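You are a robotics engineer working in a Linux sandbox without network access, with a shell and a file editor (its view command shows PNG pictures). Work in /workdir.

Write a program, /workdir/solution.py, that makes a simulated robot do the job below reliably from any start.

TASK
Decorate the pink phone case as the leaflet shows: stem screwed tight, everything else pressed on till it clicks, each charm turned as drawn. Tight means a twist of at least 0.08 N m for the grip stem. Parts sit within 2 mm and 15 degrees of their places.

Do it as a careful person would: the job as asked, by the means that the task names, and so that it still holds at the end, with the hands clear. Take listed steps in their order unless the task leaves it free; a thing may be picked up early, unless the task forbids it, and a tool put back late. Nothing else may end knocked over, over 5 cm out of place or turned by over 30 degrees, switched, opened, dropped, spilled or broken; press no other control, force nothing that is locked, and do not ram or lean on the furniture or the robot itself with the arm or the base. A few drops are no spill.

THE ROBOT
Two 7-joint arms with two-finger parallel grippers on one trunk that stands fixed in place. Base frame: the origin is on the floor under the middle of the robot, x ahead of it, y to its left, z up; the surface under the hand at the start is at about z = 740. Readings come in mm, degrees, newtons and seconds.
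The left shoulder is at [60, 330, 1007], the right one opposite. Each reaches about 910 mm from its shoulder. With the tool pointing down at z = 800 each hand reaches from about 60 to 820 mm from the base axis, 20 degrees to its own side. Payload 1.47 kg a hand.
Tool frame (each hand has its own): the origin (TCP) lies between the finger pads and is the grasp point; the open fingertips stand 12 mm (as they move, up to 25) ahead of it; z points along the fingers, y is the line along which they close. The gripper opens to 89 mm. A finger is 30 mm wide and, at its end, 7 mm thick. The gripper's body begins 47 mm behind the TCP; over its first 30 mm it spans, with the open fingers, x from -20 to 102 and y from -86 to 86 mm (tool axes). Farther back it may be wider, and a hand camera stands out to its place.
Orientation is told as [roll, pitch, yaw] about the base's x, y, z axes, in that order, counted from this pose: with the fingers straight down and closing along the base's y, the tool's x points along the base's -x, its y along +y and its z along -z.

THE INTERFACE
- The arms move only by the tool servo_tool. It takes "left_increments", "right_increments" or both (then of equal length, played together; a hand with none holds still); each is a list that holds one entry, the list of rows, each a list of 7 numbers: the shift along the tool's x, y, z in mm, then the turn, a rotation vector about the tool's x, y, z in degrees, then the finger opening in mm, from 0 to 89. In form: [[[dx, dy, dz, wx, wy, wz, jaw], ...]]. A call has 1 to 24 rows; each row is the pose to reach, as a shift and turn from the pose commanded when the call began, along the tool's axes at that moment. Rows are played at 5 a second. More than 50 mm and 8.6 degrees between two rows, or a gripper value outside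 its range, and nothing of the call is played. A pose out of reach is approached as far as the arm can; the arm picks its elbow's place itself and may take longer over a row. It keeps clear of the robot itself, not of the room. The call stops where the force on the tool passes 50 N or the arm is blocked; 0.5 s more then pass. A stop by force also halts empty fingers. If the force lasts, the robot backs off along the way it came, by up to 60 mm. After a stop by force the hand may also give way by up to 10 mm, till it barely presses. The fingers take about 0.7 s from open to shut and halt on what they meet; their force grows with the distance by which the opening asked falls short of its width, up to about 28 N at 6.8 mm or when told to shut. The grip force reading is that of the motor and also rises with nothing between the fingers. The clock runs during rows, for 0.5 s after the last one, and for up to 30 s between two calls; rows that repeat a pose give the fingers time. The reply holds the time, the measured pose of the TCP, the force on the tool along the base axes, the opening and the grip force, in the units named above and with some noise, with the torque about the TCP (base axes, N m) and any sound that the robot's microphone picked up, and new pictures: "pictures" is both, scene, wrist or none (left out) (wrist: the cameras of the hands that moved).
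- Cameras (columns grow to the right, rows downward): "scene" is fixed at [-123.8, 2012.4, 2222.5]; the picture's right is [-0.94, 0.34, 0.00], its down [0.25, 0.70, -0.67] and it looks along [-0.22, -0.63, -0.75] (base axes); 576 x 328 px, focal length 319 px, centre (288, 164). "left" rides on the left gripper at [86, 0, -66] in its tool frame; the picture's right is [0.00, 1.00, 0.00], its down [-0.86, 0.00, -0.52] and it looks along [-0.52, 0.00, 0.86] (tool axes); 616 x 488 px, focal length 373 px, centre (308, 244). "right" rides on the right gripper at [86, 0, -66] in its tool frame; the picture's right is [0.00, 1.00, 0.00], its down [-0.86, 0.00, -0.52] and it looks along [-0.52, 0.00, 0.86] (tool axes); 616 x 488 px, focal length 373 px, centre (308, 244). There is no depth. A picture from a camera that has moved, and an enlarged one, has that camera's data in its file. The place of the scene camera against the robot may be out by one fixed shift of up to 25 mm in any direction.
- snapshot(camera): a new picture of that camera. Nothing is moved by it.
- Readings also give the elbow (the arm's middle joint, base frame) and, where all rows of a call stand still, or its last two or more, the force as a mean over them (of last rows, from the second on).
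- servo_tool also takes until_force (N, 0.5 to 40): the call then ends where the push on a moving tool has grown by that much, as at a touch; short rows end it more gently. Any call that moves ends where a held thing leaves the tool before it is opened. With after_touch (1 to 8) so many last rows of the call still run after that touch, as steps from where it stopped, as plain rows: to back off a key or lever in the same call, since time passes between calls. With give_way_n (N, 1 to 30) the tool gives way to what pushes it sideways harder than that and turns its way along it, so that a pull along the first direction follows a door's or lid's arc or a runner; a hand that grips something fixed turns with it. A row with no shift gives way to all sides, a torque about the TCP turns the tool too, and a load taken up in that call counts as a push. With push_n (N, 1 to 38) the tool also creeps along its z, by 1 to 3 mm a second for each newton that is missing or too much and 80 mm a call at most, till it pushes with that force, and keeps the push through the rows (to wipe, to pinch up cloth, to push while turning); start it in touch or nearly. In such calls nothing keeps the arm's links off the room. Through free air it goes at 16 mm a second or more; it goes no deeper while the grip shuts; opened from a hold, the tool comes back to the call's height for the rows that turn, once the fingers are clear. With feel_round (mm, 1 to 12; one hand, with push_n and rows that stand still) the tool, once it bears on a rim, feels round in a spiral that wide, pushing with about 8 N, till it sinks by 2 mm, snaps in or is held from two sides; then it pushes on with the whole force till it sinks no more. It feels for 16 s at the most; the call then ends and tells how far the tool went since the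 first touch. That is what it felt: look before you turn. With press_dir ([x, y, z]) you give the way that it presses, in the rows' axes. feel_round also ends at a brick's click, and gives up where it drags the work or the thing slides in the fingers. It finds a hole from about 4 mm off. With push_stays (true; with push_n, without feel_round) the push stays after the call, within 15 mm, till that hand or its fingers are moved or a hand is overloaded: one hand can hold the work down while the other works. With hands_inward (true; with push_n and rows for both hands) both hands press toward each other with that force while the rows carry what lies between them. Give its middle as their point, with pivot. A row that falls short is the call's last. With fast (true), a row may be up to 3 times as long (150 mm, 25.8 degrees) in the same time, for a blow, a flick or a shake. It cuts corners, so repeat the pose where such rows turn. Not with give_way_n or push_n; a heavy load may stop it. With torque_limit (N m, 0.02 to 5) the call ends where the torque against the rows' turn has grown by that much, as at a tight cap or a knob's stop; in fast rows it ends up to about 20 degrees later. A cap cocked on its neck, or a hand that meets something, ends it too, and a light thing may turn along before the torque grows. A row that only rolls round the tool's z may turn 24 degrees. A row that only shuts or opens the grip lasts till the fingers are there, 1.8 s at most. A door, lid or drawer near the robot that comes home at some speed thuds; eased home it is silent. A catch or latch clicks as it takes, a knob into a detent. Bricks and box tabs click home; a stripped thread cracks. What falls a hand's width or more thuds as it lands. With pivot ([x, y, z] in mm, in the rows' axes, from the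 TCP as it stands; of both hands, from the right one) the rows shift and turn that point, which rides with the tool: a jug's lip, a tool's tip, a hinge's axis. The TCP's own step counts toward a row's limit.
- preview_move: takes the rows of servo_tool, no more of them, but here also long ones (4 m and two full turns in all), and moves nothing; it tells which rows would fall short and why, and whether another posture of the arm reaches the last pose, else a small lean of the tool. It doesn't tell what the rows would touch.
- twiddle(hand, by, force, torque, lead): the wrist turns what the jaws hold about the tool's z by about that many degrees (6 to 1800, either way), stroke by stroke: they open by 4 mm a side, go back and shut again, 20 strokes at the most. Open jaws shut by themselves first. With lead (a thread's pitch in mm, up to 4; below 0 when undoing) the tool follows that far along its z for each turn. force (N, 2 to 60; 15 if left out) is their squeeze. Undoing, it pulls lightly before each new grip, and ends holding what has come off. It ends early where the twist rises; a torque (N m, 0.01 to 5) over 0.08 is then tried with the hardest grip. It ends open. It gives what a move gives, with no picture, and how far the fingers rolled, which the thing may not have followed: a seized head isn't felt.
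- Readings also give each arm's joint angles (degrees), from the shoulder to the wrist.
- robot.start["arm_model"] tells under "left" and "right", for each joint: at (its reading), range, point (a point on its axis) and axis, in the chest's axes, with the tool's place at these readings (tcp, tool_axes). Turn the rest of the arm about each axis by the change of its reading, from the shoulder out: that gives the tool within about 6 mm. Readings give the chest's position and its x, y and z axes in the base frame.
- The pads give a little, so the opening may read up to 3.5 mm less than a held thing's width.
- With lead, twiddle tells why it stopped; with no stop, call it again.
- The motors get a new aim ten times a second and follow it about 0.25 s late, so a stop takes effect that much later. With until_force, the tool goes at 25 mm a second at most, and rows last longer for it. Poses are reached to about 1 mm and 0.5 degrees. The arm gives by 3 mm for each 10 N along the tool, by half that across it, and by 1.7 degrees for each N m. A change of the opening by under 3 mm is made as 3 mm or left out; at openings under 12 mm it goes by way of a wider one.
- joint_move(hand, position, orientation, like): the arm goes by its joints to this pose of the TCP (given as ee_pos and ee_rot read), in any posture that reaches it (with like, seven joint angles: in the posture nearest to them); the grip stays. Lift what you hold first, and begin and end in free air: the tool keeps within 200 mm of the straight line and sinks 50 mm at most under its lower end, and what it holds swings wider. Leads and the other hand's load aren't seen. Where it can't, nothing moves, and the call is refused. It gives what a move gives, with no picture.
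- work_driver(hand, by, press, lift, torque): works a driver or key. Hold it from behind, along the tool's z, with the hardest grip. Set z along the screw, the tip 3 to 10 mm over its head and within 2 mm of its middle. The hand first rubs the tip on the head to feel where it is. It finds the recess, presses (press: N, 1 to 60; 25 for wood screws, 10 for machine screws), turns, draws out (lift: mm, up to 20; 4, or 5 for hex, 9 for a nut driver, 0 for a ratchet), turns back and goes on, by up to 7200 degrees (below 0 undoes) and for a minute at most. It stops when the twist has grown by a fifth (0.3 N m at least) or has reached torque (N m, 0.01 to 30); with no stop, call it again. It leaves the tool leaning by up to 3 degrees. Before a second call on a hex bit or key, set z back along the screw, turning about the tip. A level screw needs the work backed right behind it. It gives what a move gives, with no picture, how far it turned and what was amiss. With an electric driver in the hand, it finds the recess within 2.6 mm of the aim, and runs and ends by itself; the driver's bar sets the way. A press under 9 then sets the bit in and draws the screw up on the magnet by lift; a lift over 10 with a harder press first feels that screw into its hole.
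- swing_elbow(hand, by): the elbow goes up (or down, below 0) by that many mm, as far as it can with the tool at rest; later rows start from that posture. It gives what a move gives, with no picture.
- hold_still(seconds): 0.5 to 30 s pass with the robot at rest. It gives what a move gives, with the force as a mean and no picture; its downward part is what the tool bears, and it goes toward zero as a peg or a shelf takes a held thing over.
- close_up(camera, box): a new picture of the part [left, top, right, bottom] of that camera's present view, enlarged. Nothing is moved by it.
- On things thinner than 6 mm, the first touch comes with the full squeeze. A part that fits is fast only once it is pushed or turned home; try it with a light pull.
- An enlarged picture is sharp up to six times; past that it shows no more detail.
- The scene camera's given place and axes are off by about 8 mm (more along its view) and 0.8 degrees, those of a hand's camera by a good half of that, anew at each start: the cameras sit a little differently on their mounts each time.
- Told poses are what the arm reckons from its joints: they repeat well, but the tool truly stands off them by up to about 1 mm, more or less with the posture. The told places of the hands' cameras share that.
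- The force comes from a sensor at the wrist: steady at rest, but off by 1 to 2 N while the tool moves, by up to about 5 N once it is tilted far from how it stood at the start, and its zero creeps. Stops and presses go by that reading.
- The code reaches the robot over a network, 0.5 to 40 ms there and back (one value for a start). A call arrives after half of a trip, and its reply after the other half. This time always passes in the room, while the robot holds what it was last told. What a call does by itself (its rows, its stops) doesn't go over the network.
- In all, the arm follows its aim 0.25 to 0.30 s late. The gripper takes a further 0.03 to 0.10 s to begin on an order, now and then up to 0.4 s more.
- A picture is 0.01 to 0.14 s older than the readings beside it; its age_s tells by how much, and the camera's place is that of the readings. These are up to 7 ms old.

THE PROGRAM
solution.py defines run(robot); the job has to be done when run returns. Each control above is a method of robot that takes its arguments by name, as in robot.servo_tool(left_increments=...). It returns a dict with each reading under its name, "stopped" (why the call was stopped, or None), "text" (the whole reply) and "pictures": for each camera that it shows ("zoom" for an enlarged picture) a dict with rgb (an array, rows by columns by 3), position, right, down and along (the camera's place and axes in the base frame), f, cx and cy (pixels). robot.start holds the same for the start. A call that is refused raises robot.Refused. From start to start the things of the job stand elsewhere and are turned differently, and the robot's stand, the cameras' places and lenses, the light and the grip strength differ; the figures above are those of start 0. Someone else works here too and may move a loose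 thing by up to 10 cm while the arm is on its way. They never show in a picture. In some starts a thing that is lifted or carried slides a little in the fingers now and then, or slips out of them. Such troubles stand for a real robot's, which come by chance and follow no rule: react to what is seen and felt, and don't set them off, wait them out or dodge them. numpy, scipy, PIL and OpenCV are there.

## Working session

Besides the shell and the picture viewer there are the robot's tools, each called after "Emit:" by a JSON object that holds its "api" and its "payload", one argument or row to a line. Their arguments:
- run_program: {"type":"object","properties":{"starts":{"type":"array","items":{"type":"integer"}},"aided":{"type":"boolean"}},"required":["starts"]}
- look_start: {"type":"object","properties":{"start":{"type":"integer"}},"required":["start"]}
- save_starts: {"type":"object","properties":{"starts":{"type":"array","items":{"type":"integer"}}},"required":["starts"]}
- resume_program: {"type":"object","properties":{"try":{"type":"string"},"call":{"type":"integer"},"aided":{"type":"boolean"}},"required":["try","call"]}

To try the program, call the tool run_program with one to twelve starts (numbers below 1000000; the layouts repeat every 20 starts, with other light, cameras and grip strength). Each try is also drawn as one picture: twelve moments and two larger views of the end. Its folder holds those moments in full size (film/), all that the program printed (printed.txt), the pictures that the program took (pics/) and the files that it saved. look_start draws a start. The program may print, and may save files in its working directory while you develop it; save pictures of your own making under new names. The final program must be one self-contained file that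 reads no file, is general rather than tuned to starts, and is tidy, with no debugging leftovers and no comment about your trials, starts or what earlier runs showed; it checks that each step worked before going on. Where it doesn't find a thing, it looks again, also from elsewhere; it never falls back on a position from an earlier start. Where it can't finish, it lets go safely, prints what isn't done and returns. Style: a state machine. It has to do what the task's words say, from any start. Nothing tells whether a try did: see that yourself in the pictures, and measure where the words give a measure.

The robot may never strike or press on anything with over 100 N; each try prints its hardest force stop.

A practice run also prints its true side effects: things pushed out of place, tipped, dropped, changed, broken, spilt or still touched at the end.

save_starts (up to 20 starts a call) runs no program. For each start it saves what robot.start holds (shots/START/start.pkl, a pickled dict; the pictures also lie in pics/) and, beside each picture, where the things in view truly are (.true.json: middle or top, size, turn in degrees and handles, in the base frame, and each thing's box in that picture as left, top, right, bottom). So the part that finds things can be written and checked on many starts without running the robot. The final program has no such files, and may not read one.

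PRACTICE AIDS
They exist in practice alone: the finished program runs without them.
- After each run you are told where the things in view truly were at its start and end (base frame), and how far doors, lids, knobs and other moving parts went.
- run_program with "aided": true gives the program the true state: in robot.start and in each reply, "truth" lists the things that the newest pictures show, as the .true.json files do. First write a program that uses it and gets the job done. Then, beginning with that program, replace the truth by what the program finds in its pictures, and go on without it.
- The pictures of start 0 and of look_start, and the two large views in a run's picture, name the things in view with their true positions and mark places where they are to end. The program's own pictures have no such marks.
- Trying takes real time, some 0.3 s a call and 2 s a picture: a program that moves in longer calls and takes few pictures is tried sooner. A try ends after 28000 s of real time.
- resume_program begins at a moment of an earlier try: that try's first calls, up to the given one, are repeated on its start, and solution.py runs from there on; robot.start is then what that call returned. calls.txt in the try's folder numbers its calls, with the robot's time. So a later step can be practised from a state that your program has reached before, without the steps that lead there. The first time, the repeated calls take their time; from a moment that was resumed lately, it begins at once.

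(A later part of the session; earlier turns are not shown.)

```bash
cd /workdir && cat src/30_case.py src/40_parts.py
```

```text
# ---------------------------------------------------------------- the case

TABLE_HEIGHT = 740.0
CASE_ABOVE_TABLE = 29.0
CASE_SIZE = np.array([81.0, 169.0])
CASE_PINK = np.array([200.0, 124.0, 148.0])
WINDOW = np.array([-19.4, 46.4, 0.0])
HOLES = {"star": (21, 65), "round": (21, 33), "stem": (0, -5), "triangle": (-25, -34),
         "square": (25, -34), "heart": (0, -52), "diamond": (-25, -70), "hexagon": (25, -70)}


def pink_pixels(view):
    red, green, blue = np.moveaxis(cv2.GaussianBlur(view.rgb, (0, 0), 0.8) + 1.0, -1, 0)
    return (red > 1.22 * green) & (red < 2.0 * green) & (blue > 0.93 * green) & (red > 1.08 * blue) & (red > 45)


def outlines(mask):
    contours = cv2.findContours(mask.astype(np.uint8), cv2.RETR_EXTERNAL, cv2.CHAIN_APPROX_NONE)[0]
    return sorted((contour[:, 0] for contour in contours), key=cv2.contourArea, reverse=True)


def spot_case(view):
    """The rough pose of the case's face, if the whole of it is in view."""
    level = TABLE_HEIGHT + CASE_ABOVE_TABLE
    pink = pink_pixels(view)
    for outline in outlines(pink)[:4]:
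        box = cv2.boxPoints(cv2.minAreaRect(view.on_level(outline, level)[:, :2].astype(np.float32)))
        short, long = sorted((box[1] - box[0], box[2] - box[1]), key=np.linalg.norm)
        if np.abs([np.linalg.norm(short), np.linalg.norm(long)] - CASE_SIZE - 4).max() > 14:
            continue
        for yaw in (heading(long) - 90, heading(long) + 90):
            case = Pose(spin(yaw), [*box.mean(0), level])
            probes = view.project(case([WINDOW, -WINDOW * [1, 0.4, 1]])).round().astype(int)
            if view.shows(probes).all() and list(pink[probes[:, 1], probes[:, 0]]) == [False, True]:
                return case
    return None


def agreed_case(views):
    """The rough pose of a case on which two views agree, unlike those drawn on the leaflet; or None."""
    cases = [case for case in map(spot_case, views) if case]
    votes = [sum(np.linalg.norm(case.p - other.p) < 25 for other in cases) for case in cases]
    return cases[np.argmax(votes)] if max(votes, default=0) >= 2 else None


def spot_hole(view, point, slack, diameter=6.0):
    """The pixel at the middle of the dark hole near this point of the case, or None."""
    scale = view.scale(point)
    reach = int((slack + diameter) * scale)
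    corner = np.maximum(view.project(point).round().astype(int) - reach, 0)
    patch = view.rgb[corner[1]:corner[1] + 2 * reach, corner[0]:corner[0] + 2 * reach, 0].astype(np.float32)
    if min(patch.shape) < 8 or not view.shows(view.project(point)):
        return None
    width = int(1.6 * diameter * scale) | 1
    face = cv2.morphologyEx(cv2.GaussianBlur(patch, (0, 0), 0.3 * scale), cv2.MORPH_CLOSE, np.ones((width, width)))
    shade = patch / (face + 1)
    best = None
    for outline in outlines(cv2.GaussianBlur(shade, (0, 0), 0.15 * scale) < 0.66):
        if len(outline) < 10 or outline.min() == 0 or (outline.max(0) >= np.array(patch.shape[::-1]) - 1).any():
            continue
        inside = cv2.fillConvexPoly(np.zeros(patch.shape, np.uint8), cv2.convexHull(outline), 1)
        rim = view.on_level(outline + corner, point[2])[:, :2]
        radii = np.linalg.norm(rim - rim.mean(0), axis=1) + 0.5 / scale
        if abs(2 * radii.mean() / diameter - 1) > 0.22 or radii.std() > 0.12 * radii.mean():
            continue
        dark = np.percentile(shade[inside > 0], 75)
        weight = np.clip((0.92 - shade) / max(0.92 - dark, 0.2), 0, 1) * cv2.dilate(inside, np.ones((5, 5)))
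        rows, columns = np.indices(patch.shape)
        pixel = corner + np.array([(columns * weight).sum(), (rows * weight).sum()]) / weight.sum()
        miss = np.linalg.norm(view.on_level(pixel, point[2]) - point)
        if miss < slack and (best is None or miss < best[0]):
            best = miss, pixel


def spot_holes(view, case, slack, names=HOLES):
    """Pairs of a hole's place on the case and its pixel."""
    found = [(np.array([*HOLES[name], 0.0]), 8.6 if name == "stem" else 6.0) for name in names]
    found = [(place, spot_hole(view, case(place), slack, diameter)) for place, diameter in found]
    return [(place, pixel) for place, pixel in found if pixel is not None]


def calibrate(sightings, case):
    """Fits the camera's mount and the case's pose to (view, holes) pairs; also gives the error in pixels."""
    def unpack(x):
        return CAMERA_MOUNT @ Pose(turn(x[:3]), x[3:6]), Pose(spin(x[6]) @ case.R, case.p + x[7:10])

    def errors(x):
        mount, fitted = unpack(x)
        rows = []
        for (view, holes), shift in zip(sightings, x[10:].reshape(-1, 3)):
            places, pixels = map(np.array, zip(*holes))
            rows.append(view.project(fitted(places) + shift, view.tool @ mount) - pixels)
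        return np.concatenate(rows).ravel()

    def residuals(x):
        priors = [x[:3] / 0.7, x[3:6] / 6.0, [(case.p[2] + x[9] - TABLE_HEIGHT - CASE_ABOVE_TABLE) / 1.0], x[10:] / 0.2]
        return np.concatenate([errors(x) / 0.25, *priors])

    x = least_squares(residuals, np.zeros(10 + 3 * len(sightings)), loss="soft_l1", f_scale=2.0).x
    return *unpack(x), float(np.median(np.abs(errors(x))))


def white_balance(view, case):
    """The gains that bring the case's face to its nominal colour."""
    grid = np.mgrid[-30:31:4, -70:71:4, 0:1].reshape(3, -1).T
    pixels = view.project(case(grid)).round().astype(int)
    columns, rows = pixels[view.shows(pixels)].T
    face = view.rgb[rows, columns][pink_pixels(view)[rows, columns]]
    return np.float32(CASE_PINK / np.median(face, axis=0) if len(face) else (1, 1, 1))


# ---------------------------------------------------------------- the parts

SOCKET_DEPTH = 4.5


def arc(radius, start, end, corners, centre=(0.0, 0.0)):
    angles = np.radians(np.linspace(start, end, corners))
    return centre + np.reshape(radius, (-1, 1)) * np.c_[np.cos(angles), np.sin(angles)]


def polygon(radius, corners=36, start=90.0, centre=(0.0, 0.0)):
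    return arc(radius, start, start + 360 - 360 / corners, corners, centre)


def rounded_box(width, length, radius):
    centres = np.array([(1, 1), (-1, 1), (-1, -1), (1, -1)]) * [width / 2 - radius, length / 2 - radius]
    return np.vstack([arc(radius, 90 * k, 90 * k + 90, 6, centre) for k, centre in enumerate(centres)])


def heart_outline():
    lobe = arc(4.7, -39, 150, 12, (4.3, 3.3))
    return np.vstack([[(0, -8.8)], lobe, [(0, 5.2)], lobe[::-1] * [-1, 1]])


class Shape:
    """A body of upright prisms (outline, bottom, top), less its hollows."""

    CELL = 0.25

    def __init__(self, prisms, hollows=()):
        self.pieces = [np.array([(*point, z) for point in outline for z in levels]) for outline, *levels in prisms]
        self.corners = np.vstack(self.pieces)
        self.low, high = self.corners.min(0) - 1, self.corners.max(0) + 1
        self.middle, self.radius = (self.low + high) / 2, np.linalg.norm(high - self.low - 2) / 2
        self.cells = np.zeros(np.ceil((high - self.low) / self.CELL).astype(int), bool)
        edges = []
        for solid, bodies in ((True, prisms), (False, hollows)):
            for outline, bottom, top in bodies:
                corners = np.round(((outline - self.low[:2]) / self.CELL - 0.5) * 16).astype(np.int32)
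                section = cv2.fillPoly(np.zeros(self.cells.shape[:2], np.uint8), [corners[:, ::-1].copy()], 1, shift=4)
                first, last = (round((z - self.low[2]) / self.CELL) for z in (bottom, top))
                self.cells[section > 0, first:last] = solid
                edges += self.trace(outline if solid else outline[::-1], bottom, top)
        self.points, self.tangents, self.first, self.second, self.lengths = map(np.array, zip(*edges))
        self.sharp = (self.first * self.second).sum(1) < 0.85
        self.bulk = self.low + (np.argwhere(self.cells[1::3, 1::3, 1::3]) * 3 + 1.5) * self.CELL

    @staticmethod
    def trace(outline, bottom, top):
        """Points along a prism's edges, each with its direction, its two faces' normals and its length."""
        def dots(a, b):
            count = max(1, round(np.linalg.norm(b - a) / 1.2))
            return [(a + (k + 0.5) / count * (b - a), unit(b - a), np.linalg.norm(b - a) / count) for k in range(count)]

        ring = np.c_[outline, np.zeros(len(outline))]
        normals = unit(np.cross(np.roll(ring, -1, 0) - ring, UP))
        edges = []
        for a, b, normal, before in zip(ring, np.roll(ring, -1, 0), normals, np.roll(normals, 1, 0)):
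            for start, end, other in ((a + top * UP, b + top * UP, UP), (a + bottom * UP, b + bottom * UP, -UP),
                                      (a + bottom * UP, a + top * UP, before)):
                edges += [(point, tangent, normal, other, length) for point, tangent, length in dots(start, end)]
        return edges

    def contains(self, points):
        index = np.clip(((points - self.low) / self.CELL).astype(int), 0, np.array(self.cells.shape) - 1)
        return self.cells[index[..., 0], index[..., 1], index[..., 2]]

    def visible(self, eye):
        """The edge points seen from the eye: places, directions across them, lengths, and which are outer edges."""
        rays = unit(eye - self.points)
        first, second = (self.first * rays).sum(1) > 0, (self.second * rays).sum(1) > 0
        keep = np.flatnonzero((first != second) | (first & self.sharp))
        rays, rim, bulge = rays[keep], (first != second)[keep], unit(self.first + self.second)[keep]
        across = unit(np.cross(self.tangents[keep], rays))
        across *= np.where((across * bulge).sum(1, keepdims=True) < 0, -1, 1)
        start = self.points[keep] + 0.45 * np.where(rim[:, None], across, bulge)
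        march = rays[:, None] * np.arange(0, 22, 0.8)[:, None]
        seen = ~self.contains(start[:, None] + march).any(1)
        outer = rim & ~self.contains(start[:, None] - march).any(1)
        return self.points[keep][seen], across[seen], self.lengths[keep][seen], outer[seen]


class Part:
    """A thing to fit. Its origin is under the middle of its head; y points to the top of the leaflet's drawing."""

    def __init__(self, name, shape, seat, symmetry, grips, stub, colour):
        self.name, self.shape, self.symmetry, self.grips, self.stub, self.colour = name, shape, symmetry, grips, stub, colour
        self.seat = np.array(seat, float)
        self.reach = -shape.corners[:, 2].min() or SOCKET_DEPTH
        self.height = shape.corners[:, 2].max()
        self.waist = shape.pieces[0][:, 2].mean()
        self.span = np.linalg.norm(shape.corners[:, :2], axis=1).max()
        self.footprint = shape.cells.any(2).sum() * shape.CELL ** 2

    def twins(self, pose, step=10):
        """The poses in which the part looks the same as in this one."""
        return [Pose(pose.R @ spin(angle), pose.p) for angle in np.arange(0, 360, 360 / self.symmetry if self.symmetry else step)]


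def charm(name, outline, symmetry, grips, colour):
    shape = Shape([(outline, 0.1, 7.9), (polygon(2.5, 16), -2.8, 0.1), (polygon(1.8, 12), -4, -2.8)])
    return Part(name, shape, (*HOLES[name], 0), symmetry, grips, (5.0, 0), colour)


def leaflet_parts():
    """The parts in the leaflet's order. Symmetry 0 is round; a grip is a heading along which the fingers may
    close on the head, and how far to the sides they touch it; a stub is what they can take from below: its width, and
    the level up to which they come; a colour is its hue, how far that may stray, and its least saturation."""
    stem = Shape([(polygon(12.75), 0, 8), (polygon(7.0, 28), 8, 17), (polygon(6.0, 28), 17, 18),
                  (polygon(4.0, 16), -3, 0), (polygon(3.2, 16), -4, -3)])
    rails = [(rounded_box(2.6, 52, 0.5) + (x, 0), -4, 0) for x in (-11.5, 11.5)]
    guard = Shape([(rounded_box(31, 61, 6), 0, 5), *rails], [(polygon(7.6, 28, centre=(0, y)), 0, 5) for y in (-17.9, 0, 17.9)])
    disc = Shape([(polygon(17.0, 48), 0, 8), (polygon(15.5, 48), 8, 9.5)], [(polygon(7.25, 28), 0, SOCKET_DEPTH)])
    return [Part("stem", stem, (*HOLES["stem"], 0), 0, [(0, 0)], (8.0, 0), None),
            Part("guard", guard, WINDOW, 2, [(0, 0)], (61.0, 4.5), (43, 19, 0.45)),
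            charm("round", polygon(8.45), 0, [(0, 0)], (21, 11, 0.68)),
            charm("star", polygon(np.tile([10.4, 5.2], 5), 10), 5, [(90, 6)], (45, 11, 0.72)),
            charm("heart", heart_outline(), 1, [(90, 3), (0, 0)], (0, 12, 0.54)),
            charm("square", polygon(10.5, 4, 45), 4, [(0, 0)], (128, 35, 0.22)),
            charm("triangle", polygon(10.9, 3), 3, [(90, 0)], (272, 24, 0.42)),
            charm("hexagon", polygon(9.2, 6, 0), 6, [(90, 0)], (185, 22, 0.32)),
            charm("diamond", polygon([10.5, 7.5, 10.5, 7.5], 4), 2, [(35.5, 0), (-35.5, 0)], (224, 17, 0.45)),
            Part("disc", disc, (*HOLES["stem"], 13.5), 0, [(0, 0)], (34.0, 5), (268, 26, 0.24))]
```

```bash
cd /workdir && cat src/50_fit.py src/60_bench.py
```

```text
# ---------------------------------------------------------------- finding a part's pose in pictures

def ramp(x, width):
    return np.clip(x / width, -1, 1)


def evidence(part, colours):
    """For each pixel: 1 where it has the part's colour, 0.5 if washed out by glare, 0 in doubt, -1 where it has not."""
    hue, saturation, value = np.moveaxis(cv2.cvtColor(colours + 0.008, cv2.COLOR_RGB2HSV), -1, 0)
    if part.colour is None:
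        pale = ramp(0.24 - saturation, 0.05)
        bright = max(np.percentile(np.where(pale > 0, value, 0), 99), 0.4)
        return np.minimum(pale, ramp(value / bright - 0.4, 0.08)).astype(np.float32)
    middle, spread, least = part.colour
    stray = np.abs(wrap(hue - middle))
    golden = (hue - 27) / 10 + (saturation - 0.43) / 0.2
    rich = ramp(saturation - least, 0.05)
    if part.name == "guard":
        rich = np.minimum(rich, ramp(golden - 1.1, 0.3))
    wood = (np.abs(hue - 25) < 11) & (saturation > 0.3) & (golden < 0.9)
    pink = (np.abs(hue - 340) < 10) & (np.abs(saturation - 0.39) < 0.11)
    grey = (saturation < 0.16) & (value < 0.55)
    foreign = (stray > spread + (50 if middle > 100 else 12)) & ((saturation > 0.25) | (value < 0.55))
    doubt = ~(wood | pink | grey | foreign)
    washed = doubt & (stray < 0.7 * spread) & (saturation > 0.55 * least)
    return np.maximum(np.minimum(ramp(spread - stray, 3.0), rich), doubt + 0.5 * washed - 1.0).astype(np.float32)


class Sight:
    """A view, prepared for one part that is expected near a point."""

    def __init__(self, view, part, near):
        self.view, self.scale = view, view.scale(near)
        self.step = max(0.1, 0.8 / self.scale)
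        self.colours = view.colours(max(0.7, 0.1 * self.scale))
        self.grain = np.median(np.linalg.norm(np.diff(self.colours[::4], axis=1), axis=2)) * 2 * self.step * self.scale
        self.evidence = evidence(part, view.colours(max(0.7, 0.16 * self.scale)))
        self.evidence[view.blind] = -0.4
        radius = part.shape.radius * self.scale
        self.blobs = [self.pick_blob(self.evidence > least, view.project(near), radius) for least in (0.7, 0.2, -0.3)]
        self.blob = self.blobs[0] if len(self.blobs[0]) > 60 * self.scale ** 2 else self.blobs[1]
        slope = np.hypot(*(np.linalg.norm(cv2.Sobel(self.colours, -1, *way), axis=2) for way in ((1, 0), (0, 1))))
        self.lines = self.contrast(slope * self.step * self.scale / 4, self.colours) > 1.6

    def contrast(self, change, colours):
        """A change of colour over two steps, as a multiple of what shading and grain would give."""
        return change / np.hypot(0.02 * np.linalg.norm(colours, axis=2), 2.2 * self.grain + 0.002)

    def pick_blob(self, mask, expected, radius):
        """The pixels of the patch in the mask that is largest and nearest."""
        mask = cv2.morphologyEx(mask.astype(np.uint8), cv2.MORPH_OPEN, np.ones((int(0.35 * self.scale) * 2 + 1,) * 2))
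        joined = cv2.morphologyEx(mask, cv2.MORPH_CLOSE, np.ones((int(0.6 * self.scale) * 2 + 1,) * 2))
        count, labels, stats, centres = cv2.connectedComponentsWithStats(joined)
        if count < 2:
            return np.zeros((0, 2), int)
        worth = np.sqrt(stats[1:, cv2.CC_STAT_AREA]) / (1 + (np.linalg.norm(centres[1:] - expected, axis=1) / radius) ** 2)
        return np.argwhere((labels == 1 + worth.argmax()) & (mask > 0))[:, ::-1]

    def tangent_planes(self, blob):
        """Outward normals of planes through the camera that touch the blob."""
        ways = polygon(1.0, 20)
        hull = cv2.convexHull(blob.astype(np.int32))[:, 0]
        tips = hull[(hull @ ways.T).argmax(0)]
        normals = unit(np.cross(self.view.rays(tips + ways[:, ::-1] * [-1, 1]), self.view.rays(tips)))
        return normals[self.view.shows(tips, 3)]

    def match(self, shape, pose, reach):
        """For each visible edge point: its place, the way across, how far off the picture's edge is, and its weight."""
        points, across, lengths, outer = shape.visible(pose.inverse(self.view.camera.p))
        points, across = pose(points), across @ pose.R.T
        keep = self.view.shows(self.view.project(points), 3)
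        points, across, lengths, outer = points[keep], across[keep], lengths[keep], outer[keep]
        if not keep.any():
            return points, across, lengths, lengths, lengths, outer
        step = self.step
        offsets = step * np.arange(-int(reach / step) - 4, int(reach / step) + 5)
        grid = points[:, None] + offsets[:, None] * across[:, None]
        along = 0.25 * unit(np.cross(across, points - self.view.camera.p))[:, None]
        colours = (self.view.sample(self.colours, grid + along) + self.view.sample(self.colours, grid - along)) / 2
        belief = self.view.sample(self.evidence, grid)
        change = np.linalg.norm(colours[:, 4:-2] - colours[:, 2:-4], axis=2)
        before, peak, after = change[:, :-2], change[:, 1:-1], change[:, 2:]
        contrast = self.contrast(peak, colours[:, 4:-4])
        support = contrast ** 2 / (contrast ** 2 + 1) * ((peak >= before) & (peak >= after))
        border = 0.5 + 0.25 * (belief[:, :-8] - belief[:, 8:])
        support *= np.where(outer[:, None], np.minimum(1, 0.1 + 1.2 * border), 0.75 + 0.25 * np.minimum(belief[:, :-8], belief[:, 8:]))
        best = (support + 0.2 * np.tanh(contrast / 8) * (support > 0) - 0.25 * (offsets[4:-4] / reach) ** 2).argmax(1)
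        before, peak, after, support = (a[np.arange(len(best)), best] for a in (before, peak, after, support))
        finer = np.clip(0.5 * (after - before) / np.maximum(2 * peak - before - after, 1e-6), -0.5, 0.5)
        return points, across, offsets[4:-4][best] + step * finer, support, lengths, outer

    def mismatch(self, shape, pose):
        """Areas in mm2: of the blob that the shape leaves out plus the background that it covers, and of the shape."""
        cell = 1.0 * self.scale
        size = (self.view.size / cell).astype(int)
        inside, blob = np.zeros((2, size[1], size[0]), bool)
        for image, pixels in ((inside, self.view.project(pose(shape.bulk))), (blob, self.blob)):
            columns, rows = ((pixels[self.view.shows(pixels)] + 0.5) * size / self.view.size).astype(int).T
            image[rows, columns] = True
        belief = cv2.resize(self.evidence, tuple(size), interpolation=cv2.INTER_AREA)
        return (blob & ~inside & (belief > 0.5)).sum() + (inside & (belief < -0.9)).sum() * 0.5, inside.sum()

    def unexplained(self, shape, pose):
        """The area in mm2 of lines in the picture that lie on the shape, away from all its edges."""
        canvas = np.zeros(self.lines.shape, np.uint8)
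        cv2.fillConvexPoly(canvas, cv2.convexHull(self.view.project(pose(shape.corners)).astype(np.int32)), 1)
        for pixel in self.view.project(pose(shape.visible(pose.inverse(self.view.camera.p))[0])).astype(int):
            cv2.circle(canvas, pixel.tolist(), int(1.1 * self.scale), 0, -1)
        return (self.lines & (canvas > 0) & (self.evidence > -0.3)).sum() / self.scale ** 2


class Fit:
    """A pose of a part, drawn onto the edges of the sights and scored.
    A prior is a pose, the axes in which it is held, and its spreads: three turns and three shifts."""

    def __init__(self, part, sights, pose, prior=None, reaches=(2.0, 1.5, 1.0, 0.7, 0.5, 0.4, 0.4)):
        self.pose, self.slack = pose, np.zeros((len(sights), 3))
        for reach in reaches:
            self.refine(part.shape, sights, reach, prior)
        self.score = found = length = wrong = area = 0.0
        for sight, slack in zip(sights, self.slack):
            _, _, offsets, support, lengths, outer = sight.match(part.shape, self.pose.shifted(slack), 0.4)
            support = support / (1 + (offsets / 0.4) ** 4)
            amiss, covered = sight.mismatch(part.shape, self.pose.shifted(slack))
            self.score += lengths @ (support - 0.35) - 0.5 * amiss - 10 * slack @ slack
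            self.score -= 2 * sight.unexplained(part.shape, self.pose.shifted(slack))
            found, length, wrong, area = found + lengths @ (support * outer), length + lengths @ outer, wrong + amiss, area + covered
        self.outline, self.amiss = found / max(length, 1), wrong / max(area, 1)
        self.good = self.outline > 0.62 and self.amiss < 0.2

    def refine(self, shape, sights, reach, prior):
        size = 6 + self.slack.size
        normal = np.diag([30.0] * 3 + [0.3] * 3 + [1 / 0.3 ** 2 if len(sights) > 1 else 1e6] * self.slack.size)
        right = -normal @ np.r_[np.zeros(6), self.slack.ravel()]
        for k, sight in enumerate(sights):
            points, across, offsets, support, lengths, outer = sight.match(shape, self.pose.shifted(self.slack[k]), reach)
            weights = support * lengths * np.where(outer, 1, 0.5) / (1 + (2 * offsets / reach) ** 2) / 0.3 ** 2
            rows = np.zeros((len(points), size))
            rows[:, :3], rows[:, 3:6], rows[:, 6 + 3 * k:9 + 3 * k] = np.cross(points - self.pose.p, across), across, across
            normal += rows.T * weights @ rows
            right += rows.T @ (weights * offsets)
        if prior:
            expected, axes, spreads = prior
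            for at, miss, spread in ((slice(0, 3), np.radians(turn_of(expected.R @ self.pose.R.T)), np.radians(spreads[:3])),
                                     (slice(3, 6), expected.p - self.pose.p, np.array(spreads[3:]))):
                stiffness = axes / spread ** 2 @ axes.T
                normal[at, at] += stiffness
                right[at] += stiffness @ miss
        step = np.linalg.solve(normal, right)
        self.pose = Pose(turn(np.degrees(step[:3])) @ self.pose.R, self.pose.p + step[3:6])
        self.slack += step[6:].reshape(-1, 3)


def postures(part, step):
    """Turns of a part that cover all the ways in which it can lie, and the tilt of each."""
    axes = [(tilt, swing(UP, spin(way) @ turn([tilt, 0, 0]) @ UP)) for tilt in (0, 12, 25, 40, 57, 74, 90, 107, 125, 143, 162, 180)
            for way in np.arange(0, 360, 360 / max(1, round(30 * math.sin(math.radians(tilt)))))]
    spins = np.array([spin(angle) for angle in np.arange(0, 360 / part.symmetry, step)] if part.symmetry else [np.eye(3)])
    return np.vstack([R @ spins for _, R in axes]), np.repeat([tilt for tilt, _ in axes], len(spins))


def guesses(part, sights, blobs):
    """Poses whose hulls suit the blobs: the best few for each class of tilt."""
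    planes = [sight.tangent_planes(blob) for sight, blob in zip(sights, blobs)]
    normals = np.vstack(planes)
    if min(map(len, planes)) < 8:
        return []
    levels = np.concatenate([plane @ sight.view.camera.p for plane, sight in zip(planes, sights)])
    turns, tilts = postures(part, 6)
    room = levels - np.array([(normal @ turns @ part.shape.corners.T).max(1) for normal in normals]).T
    weights = np.ones_like(room)
    for _ in range(3):
        normal = np.einsum("ak,ki,kj->aij", weights, normals, normals, optimize=True) + 1e-9 * np.eye(3)
        places = np.linalg.solve(normal, (weights * room @ normals)[..., None])[..., 0]
        misses = room - places @ normals.T
        weights = 1 / (1 + (misses / 0.7) ** 2)
    costs = np.log1p((misses / 0.7) ** 2).mean(1)
    poses = []
    for low, high in ((0, 0), (1, 60), (61, 110), (111, 179), (180, 180)):
        left = np.where((tilts >= low) & (tilts <= high), costs, np.inf)
        for _ in range(2):
            k = left.argmin()
            if left[k] < costs.min() + 0.45:
                poses.append(Pose(turns[k], places[k]))
            left[np.einsum("aij,ij->a", turns, turns[k]) > 1 + 2 * math.cos(math.radians(28))] = np.inf
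    return poses


def sweep(part, sights, middle):
    """Poses round this middle whose edges lie best on the pictures' lines, whatever the colours."""
    shifts = np.mgrid[-4.5:5:1.5, -4.5:5:1.5, -3:4:1.5].reshape(3, -1).T
    gaps = [cv2.distanceTransform((~sight.lines).astype(np.uint8), cv2.DIST_L2, 3) / sight.scale for sight in sights]
    rewards, rated = [np.exp(-(gap / 0.8) ** 2) - 0.5 for gap in gaps], []
    for R in postures(part, 12)[0]:
        pose, scores = Pose(R, middle - R @ part.shape.middle), 0
        for sight, reward in zip(sights, rewards):
            points, _, lengths, _ = part.shape.visible(pose.inverse(sight.view.camera.p))
            scores = scores + sight.view.sample(reward, pose(points) + shifts[:, None]) @ lengths
        rated.append((scores.max(), pose.shifted(shifts[scores.argmax()])))
    return [pose for _, pose in sorted(rated, key=lambda pair: -pair[0])[:60]]


def locate(part, sights):
    """The best fit of a part to two or more sights, or None."""
    sights = [sight for sight in sights if len(sight.blob) > 30 * sight.scale ** 2]
    if len(sights) < 2:
        return None
    fits = []
    for blobs in zip(*(sight.blobs for sight in sights)):
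        if min(map(len, blobs)) > 100:
            fits += [Fit(part, sights, pose) for pose in guesses(part, sights, blobs)]
    best = max(fits, key=lambda fit: fit.score, default=None)
    if best and best.amiss < 0.45 and not (best.good and (best.outline > 0.85 or best.score > 25 * len(sights))):
        fits += [Fit(part, sights, pose) for pose in sweep(part, sights, best.pose(part.shape.middle))]
    return max(fits, key=lambda fit: fit.score + 4 * (fit.pose.tilt < 45), default=None)


# ---------------------------------------------------------------- what stands on the table

JIG_SIZE, JIG_HEIGHT = np.array([120.0, 204.0]), 16.0
TRAY_SIZE, TRAY_HEIGHT = np.array([90.0, 140.0]), 12.0
LEAFLET_DEPTH, LEAFLET_HEIGHT, LEAFLET_EDGE_HEIGHT = 185.0, 265.0, 5.0


class Block:
    """A convex obstacle round some points: twelve walls, the first two along the axes given, and a top."""

    def __init__(self, points, axes=np.eye(3), slope=None):
        self.normals = np.vstack([np.c_[polygon(1.0, 12, heading(axes[:, 0])), np.zeros(12)], UP, UP if slope is None else slope])
        self.levels = (np.asarray(points) @ self.normals.T).max(0)

    @classmethod
    def box(cls, pose, size):
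        return cls(pose(np.array([(1, 1, 0), (-1, 1, 0), (-1, -1, 0), (1, -1, 0)]) * [*size, 0] / 2), pose.R)

    @classmethod
    def post(cls, top, radius):
        return cls(top + np.c_[polygon(radius, 12), np.zeros(12)])

    def distance(self, points):
        return (points @ self.normals.T - self.levels).max(-1)


def finger_free(view):
    """Where in a whole picture the wide-open fingers are sure not to be."""
    rows, columns = np.indices(view.rgb.shape[:2])
    return (rows < view.centre[1] + 0.13 * view.f) | (np.abs(columns - view.centre[0]) < 0.28 * view.f)


def paper_outlines(view, table):
    """The outlines of large white sheets."""
    _, saturation, value = view.tones()
    white = ((saturation < 0.22) & (value > 0.45) & ~view.blind).astype(np.uint8)
    return [outline for outline in outlines(cv2.morphologyEx(white, cv2.MORPH_CLOSE, np.ones((5, 5))))[:6]
            if cv2.contourArea(view.on_level(cv2.convexHull(outline)[:, 0], table)[:, :2].astype(np.float32)) > 4000]


def leaflet_block(view, outline, table):
    """The leaning leaflet behind the straight foot of this outline, or None."""
    points = view.on_level(outline[view.shows(outline, 3)], table + LEAFLET_EDGE_HEIGHT)
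    points = points[np.linalg.norm(points - view.camera.p, axis=1) < 900]
    best = (0, None, None)
    for yaw in np.arange(-45, 45, 0.5):
        depths = points @ spin(yaw)[:, 0]
        if len(depths) > 40:
            foot = np.percentile(depths, 4)
            best = max(best, ((np.abs(depths - foot) < 2.5).sum(), yaw, foot), key=lambda line: line[0])
    count, yaw, foot = best
    if count < 40:
        return None
    axes = spin(yaw)
    span = (points @ axes)[np.abs(points @ axes[:, 0] - foot) < 4, 1]
    corners = [(foot - 6 + depth, side, table + height) for side in (span.min() - 5, span.max() + 5)
               for depth, height in ((0, 0), (LEAFLET_DEPTH, LEAFLET_HEIGHT), (LEAFLET_DEPTH + 30, 0))]
    return Block(corners @ axes.T, axes, axes @ unit([-LEAFLET_HEIGHT, 0, LEAFLET_DEPTH]))


def patches(view, part, table):
    """Patches of the part's colour that lie off the papers: (place, ray to it, area in mm2, mean evidence)."""
    belief = evidence(part, view.colours(0.7))
    mask = ((belief > 0.2) & ~view.blind).astype(np.uint8)
    for outline in paper_outlines(view, table):
        cv2.fillConvexPoly(mask, cv2.convexHull(outline), 0)
    count, labels, stats, centres = cv2.connectedComponentsWithStats(cv2.morphologyEx(mask, cv2.MORPH_OPEN, np.ones((2, 2))))
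    found = []
    for k in np.flatnonzero(stats[1:, cv2.CC_STAT_AREA] > 20) + 1:
        place = view.on_level(centres[k] - 0.5, table + 12)
        area = stats[k, cv2.CC_STAT_AREA] / view.scale(place) ** 2 / np.linalg.norm(view.rays(centres[k]))
        if np.linalg.norm(place - view.camera.p) < 750 and place[0] > 120:
            found.append((place, unit(place - view.camera.p), area, belief[labels == k].mean()))
    return found


class Bench:
    """What is known of the table: the case, the fixed obstacles, and where the parts are or may be."""

    def __init__(self, case, parts):
        self.case, self.parts = case, parts
        self.leaflets, self.trays, self.spares = [], [], []
        self.spots = {part: [] for part in parts}
        self.misses = {part: [] for part in parts}
        self.poses, self.seated = {}, []

    @property
    def table(self):
        return self.case.p[2] - CASE_ABOVE_TABLE

    def see_leaflets(self, views):
        blocks = [leaflet_block(view, outline, self.table) for view in views for outline in paper_outlines(view, self.table)]
        self.leaflets = [block for block in blocks if block]

    def mask(self, view, near=None):
        """Marks the leaflets in a view, or just those near a point, so that their colours count for no part."""
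        pixels = 4 * np.indices(view.size // 4).T + 1.5
        points = np.array([view.on_level(pixels, z) for z in np.arange(self.table + LEAFLET_EDGE_HEIGHT, view.camera.p[2], 40)])
        pale = view.tones()[1] < 0.22
        for leaflet in self.leaflets:
            if near is None or leaflet.distance(near) < 50:
                gaps, edge = cv2.resize(leaflet.distance(points).min(0), view.size), -2
                while edge < 15 and (2.0 * pale[np.abs(gaps - edge) < 0.5] - 1.1).sum() > 0:
                    edge += 1
                view.blind |= gaps < edge
        return view

    def see_trays(self, views):
        level = self.table + TRAY_HEIGHT
        grid = np.moveaxis(np.mgrid[150:950:2.0, -650:650:2.0, level:level + 1][..., 0], 0, -1)
        dark, seen = np.zeros((2, *grid.shape[:2]))
        for view in views:
            _, saturation, value = view.tones()
            shown = view.shows(view.project(grid)) * view.sample(finger_free(view).astype(np.float32), grid)
            dark += shown * view.sample(((value < 0.5) & (saturation < 0.28)).astype(np.float32), grid)
            seen += shown
        self.trays = []
        for outline in outlines(dark > 0.55 * seen + 0.01)[:12]:
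            centre, size, yaw = cv2.minAreaRect(grid[outline[:, 1], outline[:, 0], :2].astype(np.float32))
            if np.abs(sorted(size) / TRAY_SIZE - 1).max() < 0.25:
                self.trays.append(Block.box(Pose(spin(yaw), [*centre, level]), size))

    def missed(self, part, spot):
        """How often a close look at this spot has not shown the part."""
        return sum(np.linalg.norm(spot - miss) < 20 for miss in self.misses[part])

    def likely_spots(self, views, part):
        """The places in these views where the part may lie, the likeliest first."""
        groups = []
        for view in views:
            for patch in patches(view, part, self.table):
                group = next((group for group in groups if np.linalg.norm(group[0][0] - patch[0]) < 16), None)
                if group is None:
                    groups.append([patch])
                else:
                    group.append(patch)
        rated = []
        for group in groups:
            places, rays, areas, beliefs = map(np.array, zip(*group))
            pulls = np.eye(3) - 0.97 * rays[:, None] * rays[..., None]
            place = np.linalg.solve(pulls.sum(0), np.einsum("aij,aj->i", pulls, places))
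            odd = np.abs(np.log(areas / (1.25 * part.footprint))).min()
            if odd < 1.3:
                doubt = odd + 0.4 * self.missed(part, place) + np.linalg.norm(place - self.case.p) / 600
                rated.append((doubt - beliefs.max() - 0.1 * min(len(group), 3), place))
        return [place for _, place in sorted(rated, key=lambda pair: pair[0])]

    def see_all(self, views):
        self.see_leaflets(views)
        self.see_trays(views)
        views = [self.mask(view) for view in views]
        self.spots = {part: self.likely_spots(views, part) for part in self.parts}
        white = self.spots[self.parts[0]]
        self.spares = [place for place in white[1:] if any(tray.distance(place - 30 * UP) < 8 for tray in self.trays)]

    def place(self, part, pose):
        """Takes down where a part lies. A leaflet's foot, which is known less well, cannot be in the same place."""
        self.poses[part], self.spots[part] = pose, [pose(part.shape.middle)]
        corners = pose(part.shape.corners)
        for leaflet in self.leaflets:
            overlap = leaflet.levels[6] - (corners @ leaflet.normals[6]).min()
            if leaflet.distance(corners).min() < 0 and overlap < 14:
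                leaflet.levels -= overlap * leaflet.normals @ leaflet.normals[6]

    def seat(self, part):
        return Pose(self.case.R, self.case(part.seat))

    def near_seat(self, part, pose, sideways, above):
        miss = pose.p - self.case(part.seat)
        return pose.tilt < 15 and math.hypot(*miss[:2]) < sideways and miss[2] < above

    def twist(self, part, pose):
        """By how many degrees the part is turned otherwise than drawn."""
        return abs(wrap(heading(pose.R[:, 0]) - heading(self.case.R[:, 0]), 360 / part.symmetry)) if part.symmetry else 0.0

    def at_rest(self, part, pose):
        """A pose as seen, made level if it nearly is, and laid on the table if it nearly touches.
        An upright part is laid a little lower, so that the fingers come too deep rather than too shallow."""
        for way in (UP, -UP):
            if angle_between(pose.R[:, 2], way) < 5:
                pose = Pose(swing(pose.R[:, 2], way) @ pose.R, pose.p)
        height = pose(part.shape.corners)[:, 2].min() - self.table
        return pose.raised(-height - (pose.tilt < 5)) if height < 3 else pose

    def free_spots(self, part):
        """Points on the table in front of the case with room for the part, the roomiest first."""
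        blocks = self.blocks(without=part)[1:]
        spots = [self.case.p + (x, y, -CASE_ABOVE_TABLE) for x in (-150, -180) for y in range(-120, 121, 40)]
        rated = [(min(45, *(block.distance(spot) for block in blocks)) - 0.03 * abs(spot[1]), spot) for spot in spots]
        return [spot for room, spot in sorted(rated, key=lambda pair: -pair[0]) if room > part.span + 8]

    def blocks(self, without=None):
        """All obstacles but one part."""
        blocks = [Block.box(Pose(np.eye(3), [0, 0, self.table]), (9000, 9000)), Block.box(self.case, CASE_SIZE),
                  Block.box(self.case.raised(JIG_HEIGHT - CASE_ABOVE_TABLE), JIG_SIZE), *self.trays, *self.leaflets]
        blocks += [Block.post(place + 9 * UP, 11) for place in self.spares]
        for part in self.parts:
            pose = self.seat(part) if part in self.seated else self.poses.get(part)
            if part is not without and pose:
                blocks += [Block(pose(corners), pose.R) for corners in part.shape.pieces]
            elif part is not without and self.spots[part]:
                blocks.append(Block.post(self.spots[part][0] + (part.height + 2) * UP, part.span + 1))
        return blocks
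```

```bash
cd /workdir && cat src/70_plan.py
```

```text
# ---------------------------------------------------------------- choosing grips and ways

HOVER = 30.0
PICK_MARGIN = 4.0
RELEASE_MARGIN = 2.5
PITCHES = (0, -5, 5, -10, 10, -16, 16, -23, 23, -30, 30)
DEPTHS = (1.5, 0.8, 0.0, -0.8)
SHIFTS = (0, -4, 4, -7, 7, -10, 10)
PICK_STANCES = ((0, 0), (20, 0), (35, 0), (50, 0), (-15, 0), (-28, 0), (0, 10), (0, -10), (0, 20), (0, -20))
PUT_STANCES = ((-28, 0), (20, 0), (35, 0), (50, 0), (0, 25), (0, -25), (0, 45), (0, -45))


@functools.lru_cache(maxsize=256)
def hand_points(narrow, wide):
    """Points round the hand, in tool axes, while its opening goes from narrow to wide."""
    tip, half = fingertip(narrow), wide / 2
    profile = [(narrow / 2, tip), (half + 2, tip), (half + 7, tip), (half + 9.5, tip - 3.5), (half + 12, tip - 7),
               (half + 14, tip - 11), (half + 20, tip - 20), (half + 32, tip - 38)]
    body = [(x, 58 + 0.4 * wide, -39) for x in (-28, 40, 110)] + [(-28, 0, -39), (122, 30, -45), (-68, 50, -90),
                                                                   (-60, 60, -200), (60, 60, -200)]
    half_hand = np.array([(x, y, z) for x in np.linspace(-15, 15, 7) for y, z in profile] + body)
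    return np.vstack([half_hand, half_hand * [1, -1, 1]])


class Room:
    """Tells how far points stay from a set of blocks; height counts double, as it is known better."""

    def __init__(self, blocks):
        double = np.array([1.0] * 12 + [2.0, 2.0])
        self.normals = np.vstack([block.normals * double[:, None] for block in blocks]).T
        self.levels = np.concatenate([block.levels * double for block in blocks])

    def __call__(self, points):
        return (points @ self.normals - self.levels).reshape(len(points), -1, 14).max(2).min()


class Grip:
    """A way to hold a part: the tool's pose in the part's frame, the width between the pads, how much less that
    may turn out to be, the opening with which the fingers come, and their lean and roll for putting it down."""

    def __init__(self, tool, width, give, opening, stance=(0, 0), on_peg=False):
        self.tool, self.width, self.give, self.opening, self.stance, self.on_peg = tool, width, give, opening, stance, on_peg
        self.picking = tool(hand_points(width, opening))
        self.placing = tool(hand_points(width, width + 2 * RELEASE_MARGIN))


def pinch(points):
    """Pads that close along y on these points: the point between them, their distance, and how far their contacts are askew."""
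    across = points[:, 1]
    near, far = points[across < across.min() + 0.4], points[across > across.max() - 0.4]
    middle = (near.mean(0) + far.mean(0)) / 2
    askew = np.maximum(0, np.maximum(near.min(0) - far.max(0), far.min(0) - near.max(0)))
    return np.array([middle[0], (across.min() + across.max()) / 2, middle[2]]), np.ptp(across), math.hypot(askew[0], askew[2])


def head_grips(part, pitches=PITCHES, depths=DEPTHS):
    """The ways to hold a part's head that are fit for seating it, as (cost, grip), the surest first."""
    choices = sorted((2.5 * (part.name == "heart") * k + 0.12 * abs(pitch) + 0.02 * shift ** 2 + 1.2 * (1.5 - depth),
                      closing + flip - 90, pitch, shift, depth)
                     for k, (closing, spread) in enumerate(part.grips) for flip in ((0, 180) if part.symmetry % 2 else (0,))
                     for pitch in ((0,) if part.name == "stem" else pitches) for shift in SHIFTS if abs(shift) + spread <= 10
                     for depth in depths if part.waist + depth - spread * abs(math.radians(pitch)) > 3)
    for cost, yaw, pitch, shift, depth in choices:
        middle, width, _ = pinch(part.shape.pieces[0] @ spin(yaw))
        R = tool_axes(yaw, pitch)
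        tool = Pose(R, spin(yaw) @ middle - R @ [shift, 0, fingertip(width) - depth])
        yield cost, Grip(tool, width, 2.0, width + 2 * PICK_MARGIN, (pitch, 0))


def awkwardness(part, ups):
    """For each of these upward directions in the part's frame: how hard it is to take once it has toppled to rest."""
    arms, rests = part.shape.bulk.mean(0) - part.shape.corners, ups
    for _ in range(120):
        lowest = arms[(rests @ arms.T).argmax(1)]
        rests = unit(rests - 0.02 * unit(lowest - rests * (lowest * rests).sum(1, keepdims=True)))
    tilts, falls = np.degrees(np.arccos(np.clip([rests[:, 2], (rests * ups).sum(1)], -1, 1)))
    return np.interp(tilts, [0, 37, 43, 60, 160, 175], [0, 2, 8, 15, 15, 5]) + 0.09 * falls


def loose_grips(part, pose):
    """The ways to take a part however it lies, as (cost, grip). Firm ones that can put it down more handily come first."""
    choices = []
    for yaw in heading(pose.R[:, 2 if 10 < pose.tilt < 170 else 0]) + np.arange(0, 360, 10):
        for pick in PICK_STANCES:
            R, puts = pose.R.T @ tool_axes(yaw, *pick), (pick, *PUT_STANCES)
            outcomes = awkwardness(part, unit([R @ tool_axes(0, *put)[2] + 0.2 * pose.R[2] for put in puts]))
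            points, oblique = part.shape.points @ R, abs(R[2, 1]) * math.hypot(*R[:2, 1])
            for tip in np.arange(points[:, 2].min() + 5, points[:, 2].max(), 1.25 + part.span / 30):
                covered = points[points[:, 2] < tip - 1]
                middle, width, askew = pinch(covered)
                wedge = width - np.ptp(points[points[:, 2] < tip - 3, 1])
                cornered = max(0, width - min(np.ptp(covered @ spin(angle)[1]) for angle in (-15, 15)))
                cost = 10 * askew / width + 14 * oblique + 4 * wedge + 1.5 * cornered + 0.05 * math.hypot(*pick)
                choices += [(cost + outcome + 0.01 * math.hypot(*put) + 0.015 * shift ** 2 + 15 * (abs(shift) > 12), R, width,
                             (middle[0] - shift, middle[1], tip - fingertip(width)), put)
                            for put, outcome in zip(puts, outcomes) for shift in (*SHIFTS, -12, 12, -16, 16)
                            if wedge < 1 and (put is pick or outcome < outcomes[0] - 1)]
    for cost, R, width, place, put in sorted(choices, key=lambda choice: choice[0]):
        yield cost, Grip(Pose(R, R @ place), width, 0.4 * width, width + 2 * PICK_MARGIN, put)


def stub_grips(part):
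    """The ways to hold a part from below as (cost, grip): by its peg, or by its rim, crosswise to its head's grip."""
    width, level = part.stub
    closings = range(0, 360 // part.symmetry, 15) if part.symmetry and not level else (90,)
    for shift in (0, -4, 4, -8, 8, -11, 11):
        for closing in closings:
            R = spin(closing - 90)
            tool = Pose(R, R @ [-shift, 0, level - 0.3 - fingertip(width)])
            yield 0.012 * shift ** 2, Grip(tool, width, 2.5, width + 6, on_peg=not level)


class Plan:
    """A hand, its grip, the part's poses where it is taken and where it is brought, and the state that follows there."""

    def __init__(self, hand, grip, source, target, then):
        self.hand, self.grip, self.source, self.target, self.then = hand, grip, source, target, then
        self.retries = 0


def sites(hand, room, grip, points, poses):
    """The poses of a part at which the hand can hold it, each as (cost, winding of the last joint, pose)."""
    found = []
    for pose in poses:
        tool, clearance = pose @ grip.tool, room(pose(points))
        if clearance > 1.0 and all(map(hand.reaches, (tool, tool.raised(45), tool.backed(HOVER)))):
            length, winding, _ = hand.posture(tool)
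            strain = 0.004 * max(0, length - 450) + 0.02 * max(0, abs(winding - 180) - 125)
            found.append((0.4 * max(0, 5 - clearance) ** 2 + strain, winding, pose))
    return found


def plan_move(room, hands, grips, sources, targets, then, limit, attempt=1):
    """The best plan that takes a part from one of the sources to one of targets(hand, grip), or None.
    Each further attempt favours coming from another side."""
    best, variety = None, min(attempt // 3, 3)
    for cost, grip in grips:
        if cost > limit:
            break
        for hand in hands:
            picks = sites(hand, room, grip, grip.picking, sources)
            puts = sites(hand, room, grip, grip.placing, targets(hand, grip)) if picks else []
            for pick_cost, wound, pick in picks:
                habit = variety * abs(wrap(wound - 67 * attempt)) / 180
                for put_cost, unwound, put in puts:
                    total = cost + pick_cost + put_cost + habit + 0.003 * abs(wound - unwound)
                    if total < limit:
                        limit, best = total, Plan(hand, grip, pick, put, then)
    return best


def route(hand, room, goal, load):
    """The lowest way up, across and down to the goal that keeps the hand and its load clear, or None.
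    A load is carried gently."""
    here = hand.command
    points = np.vstack([hand_points(min(hand.gap, hand.jaw, 40), max(hand.gap, hand.jaw)), *load])
    for lift in (0, 10, 20, 35, 50, 70, 100, 140, 190, 250, 320):
        level = min(here.p[2], goal.p[2]) + lift
        corners = [here, *(pose.raised(max(level - pose.p[2], 0)) for pose in (here, goal)), goal]
        across = hand.path(corners[1], corners[2], 8)
        if all(room(pose(points)) > 20 for pose in across):
            legs = [hand.path(a, b, 12 if load else step) for a, b, step in zip(corners, corners[1:], (20, 36, 20))
                    if np.linalg.norm(a.p - b.p) > 1 or b is corners[2]]
            return [pose for leg in legs for pose in leg + leg[-1:]]
    return None
```

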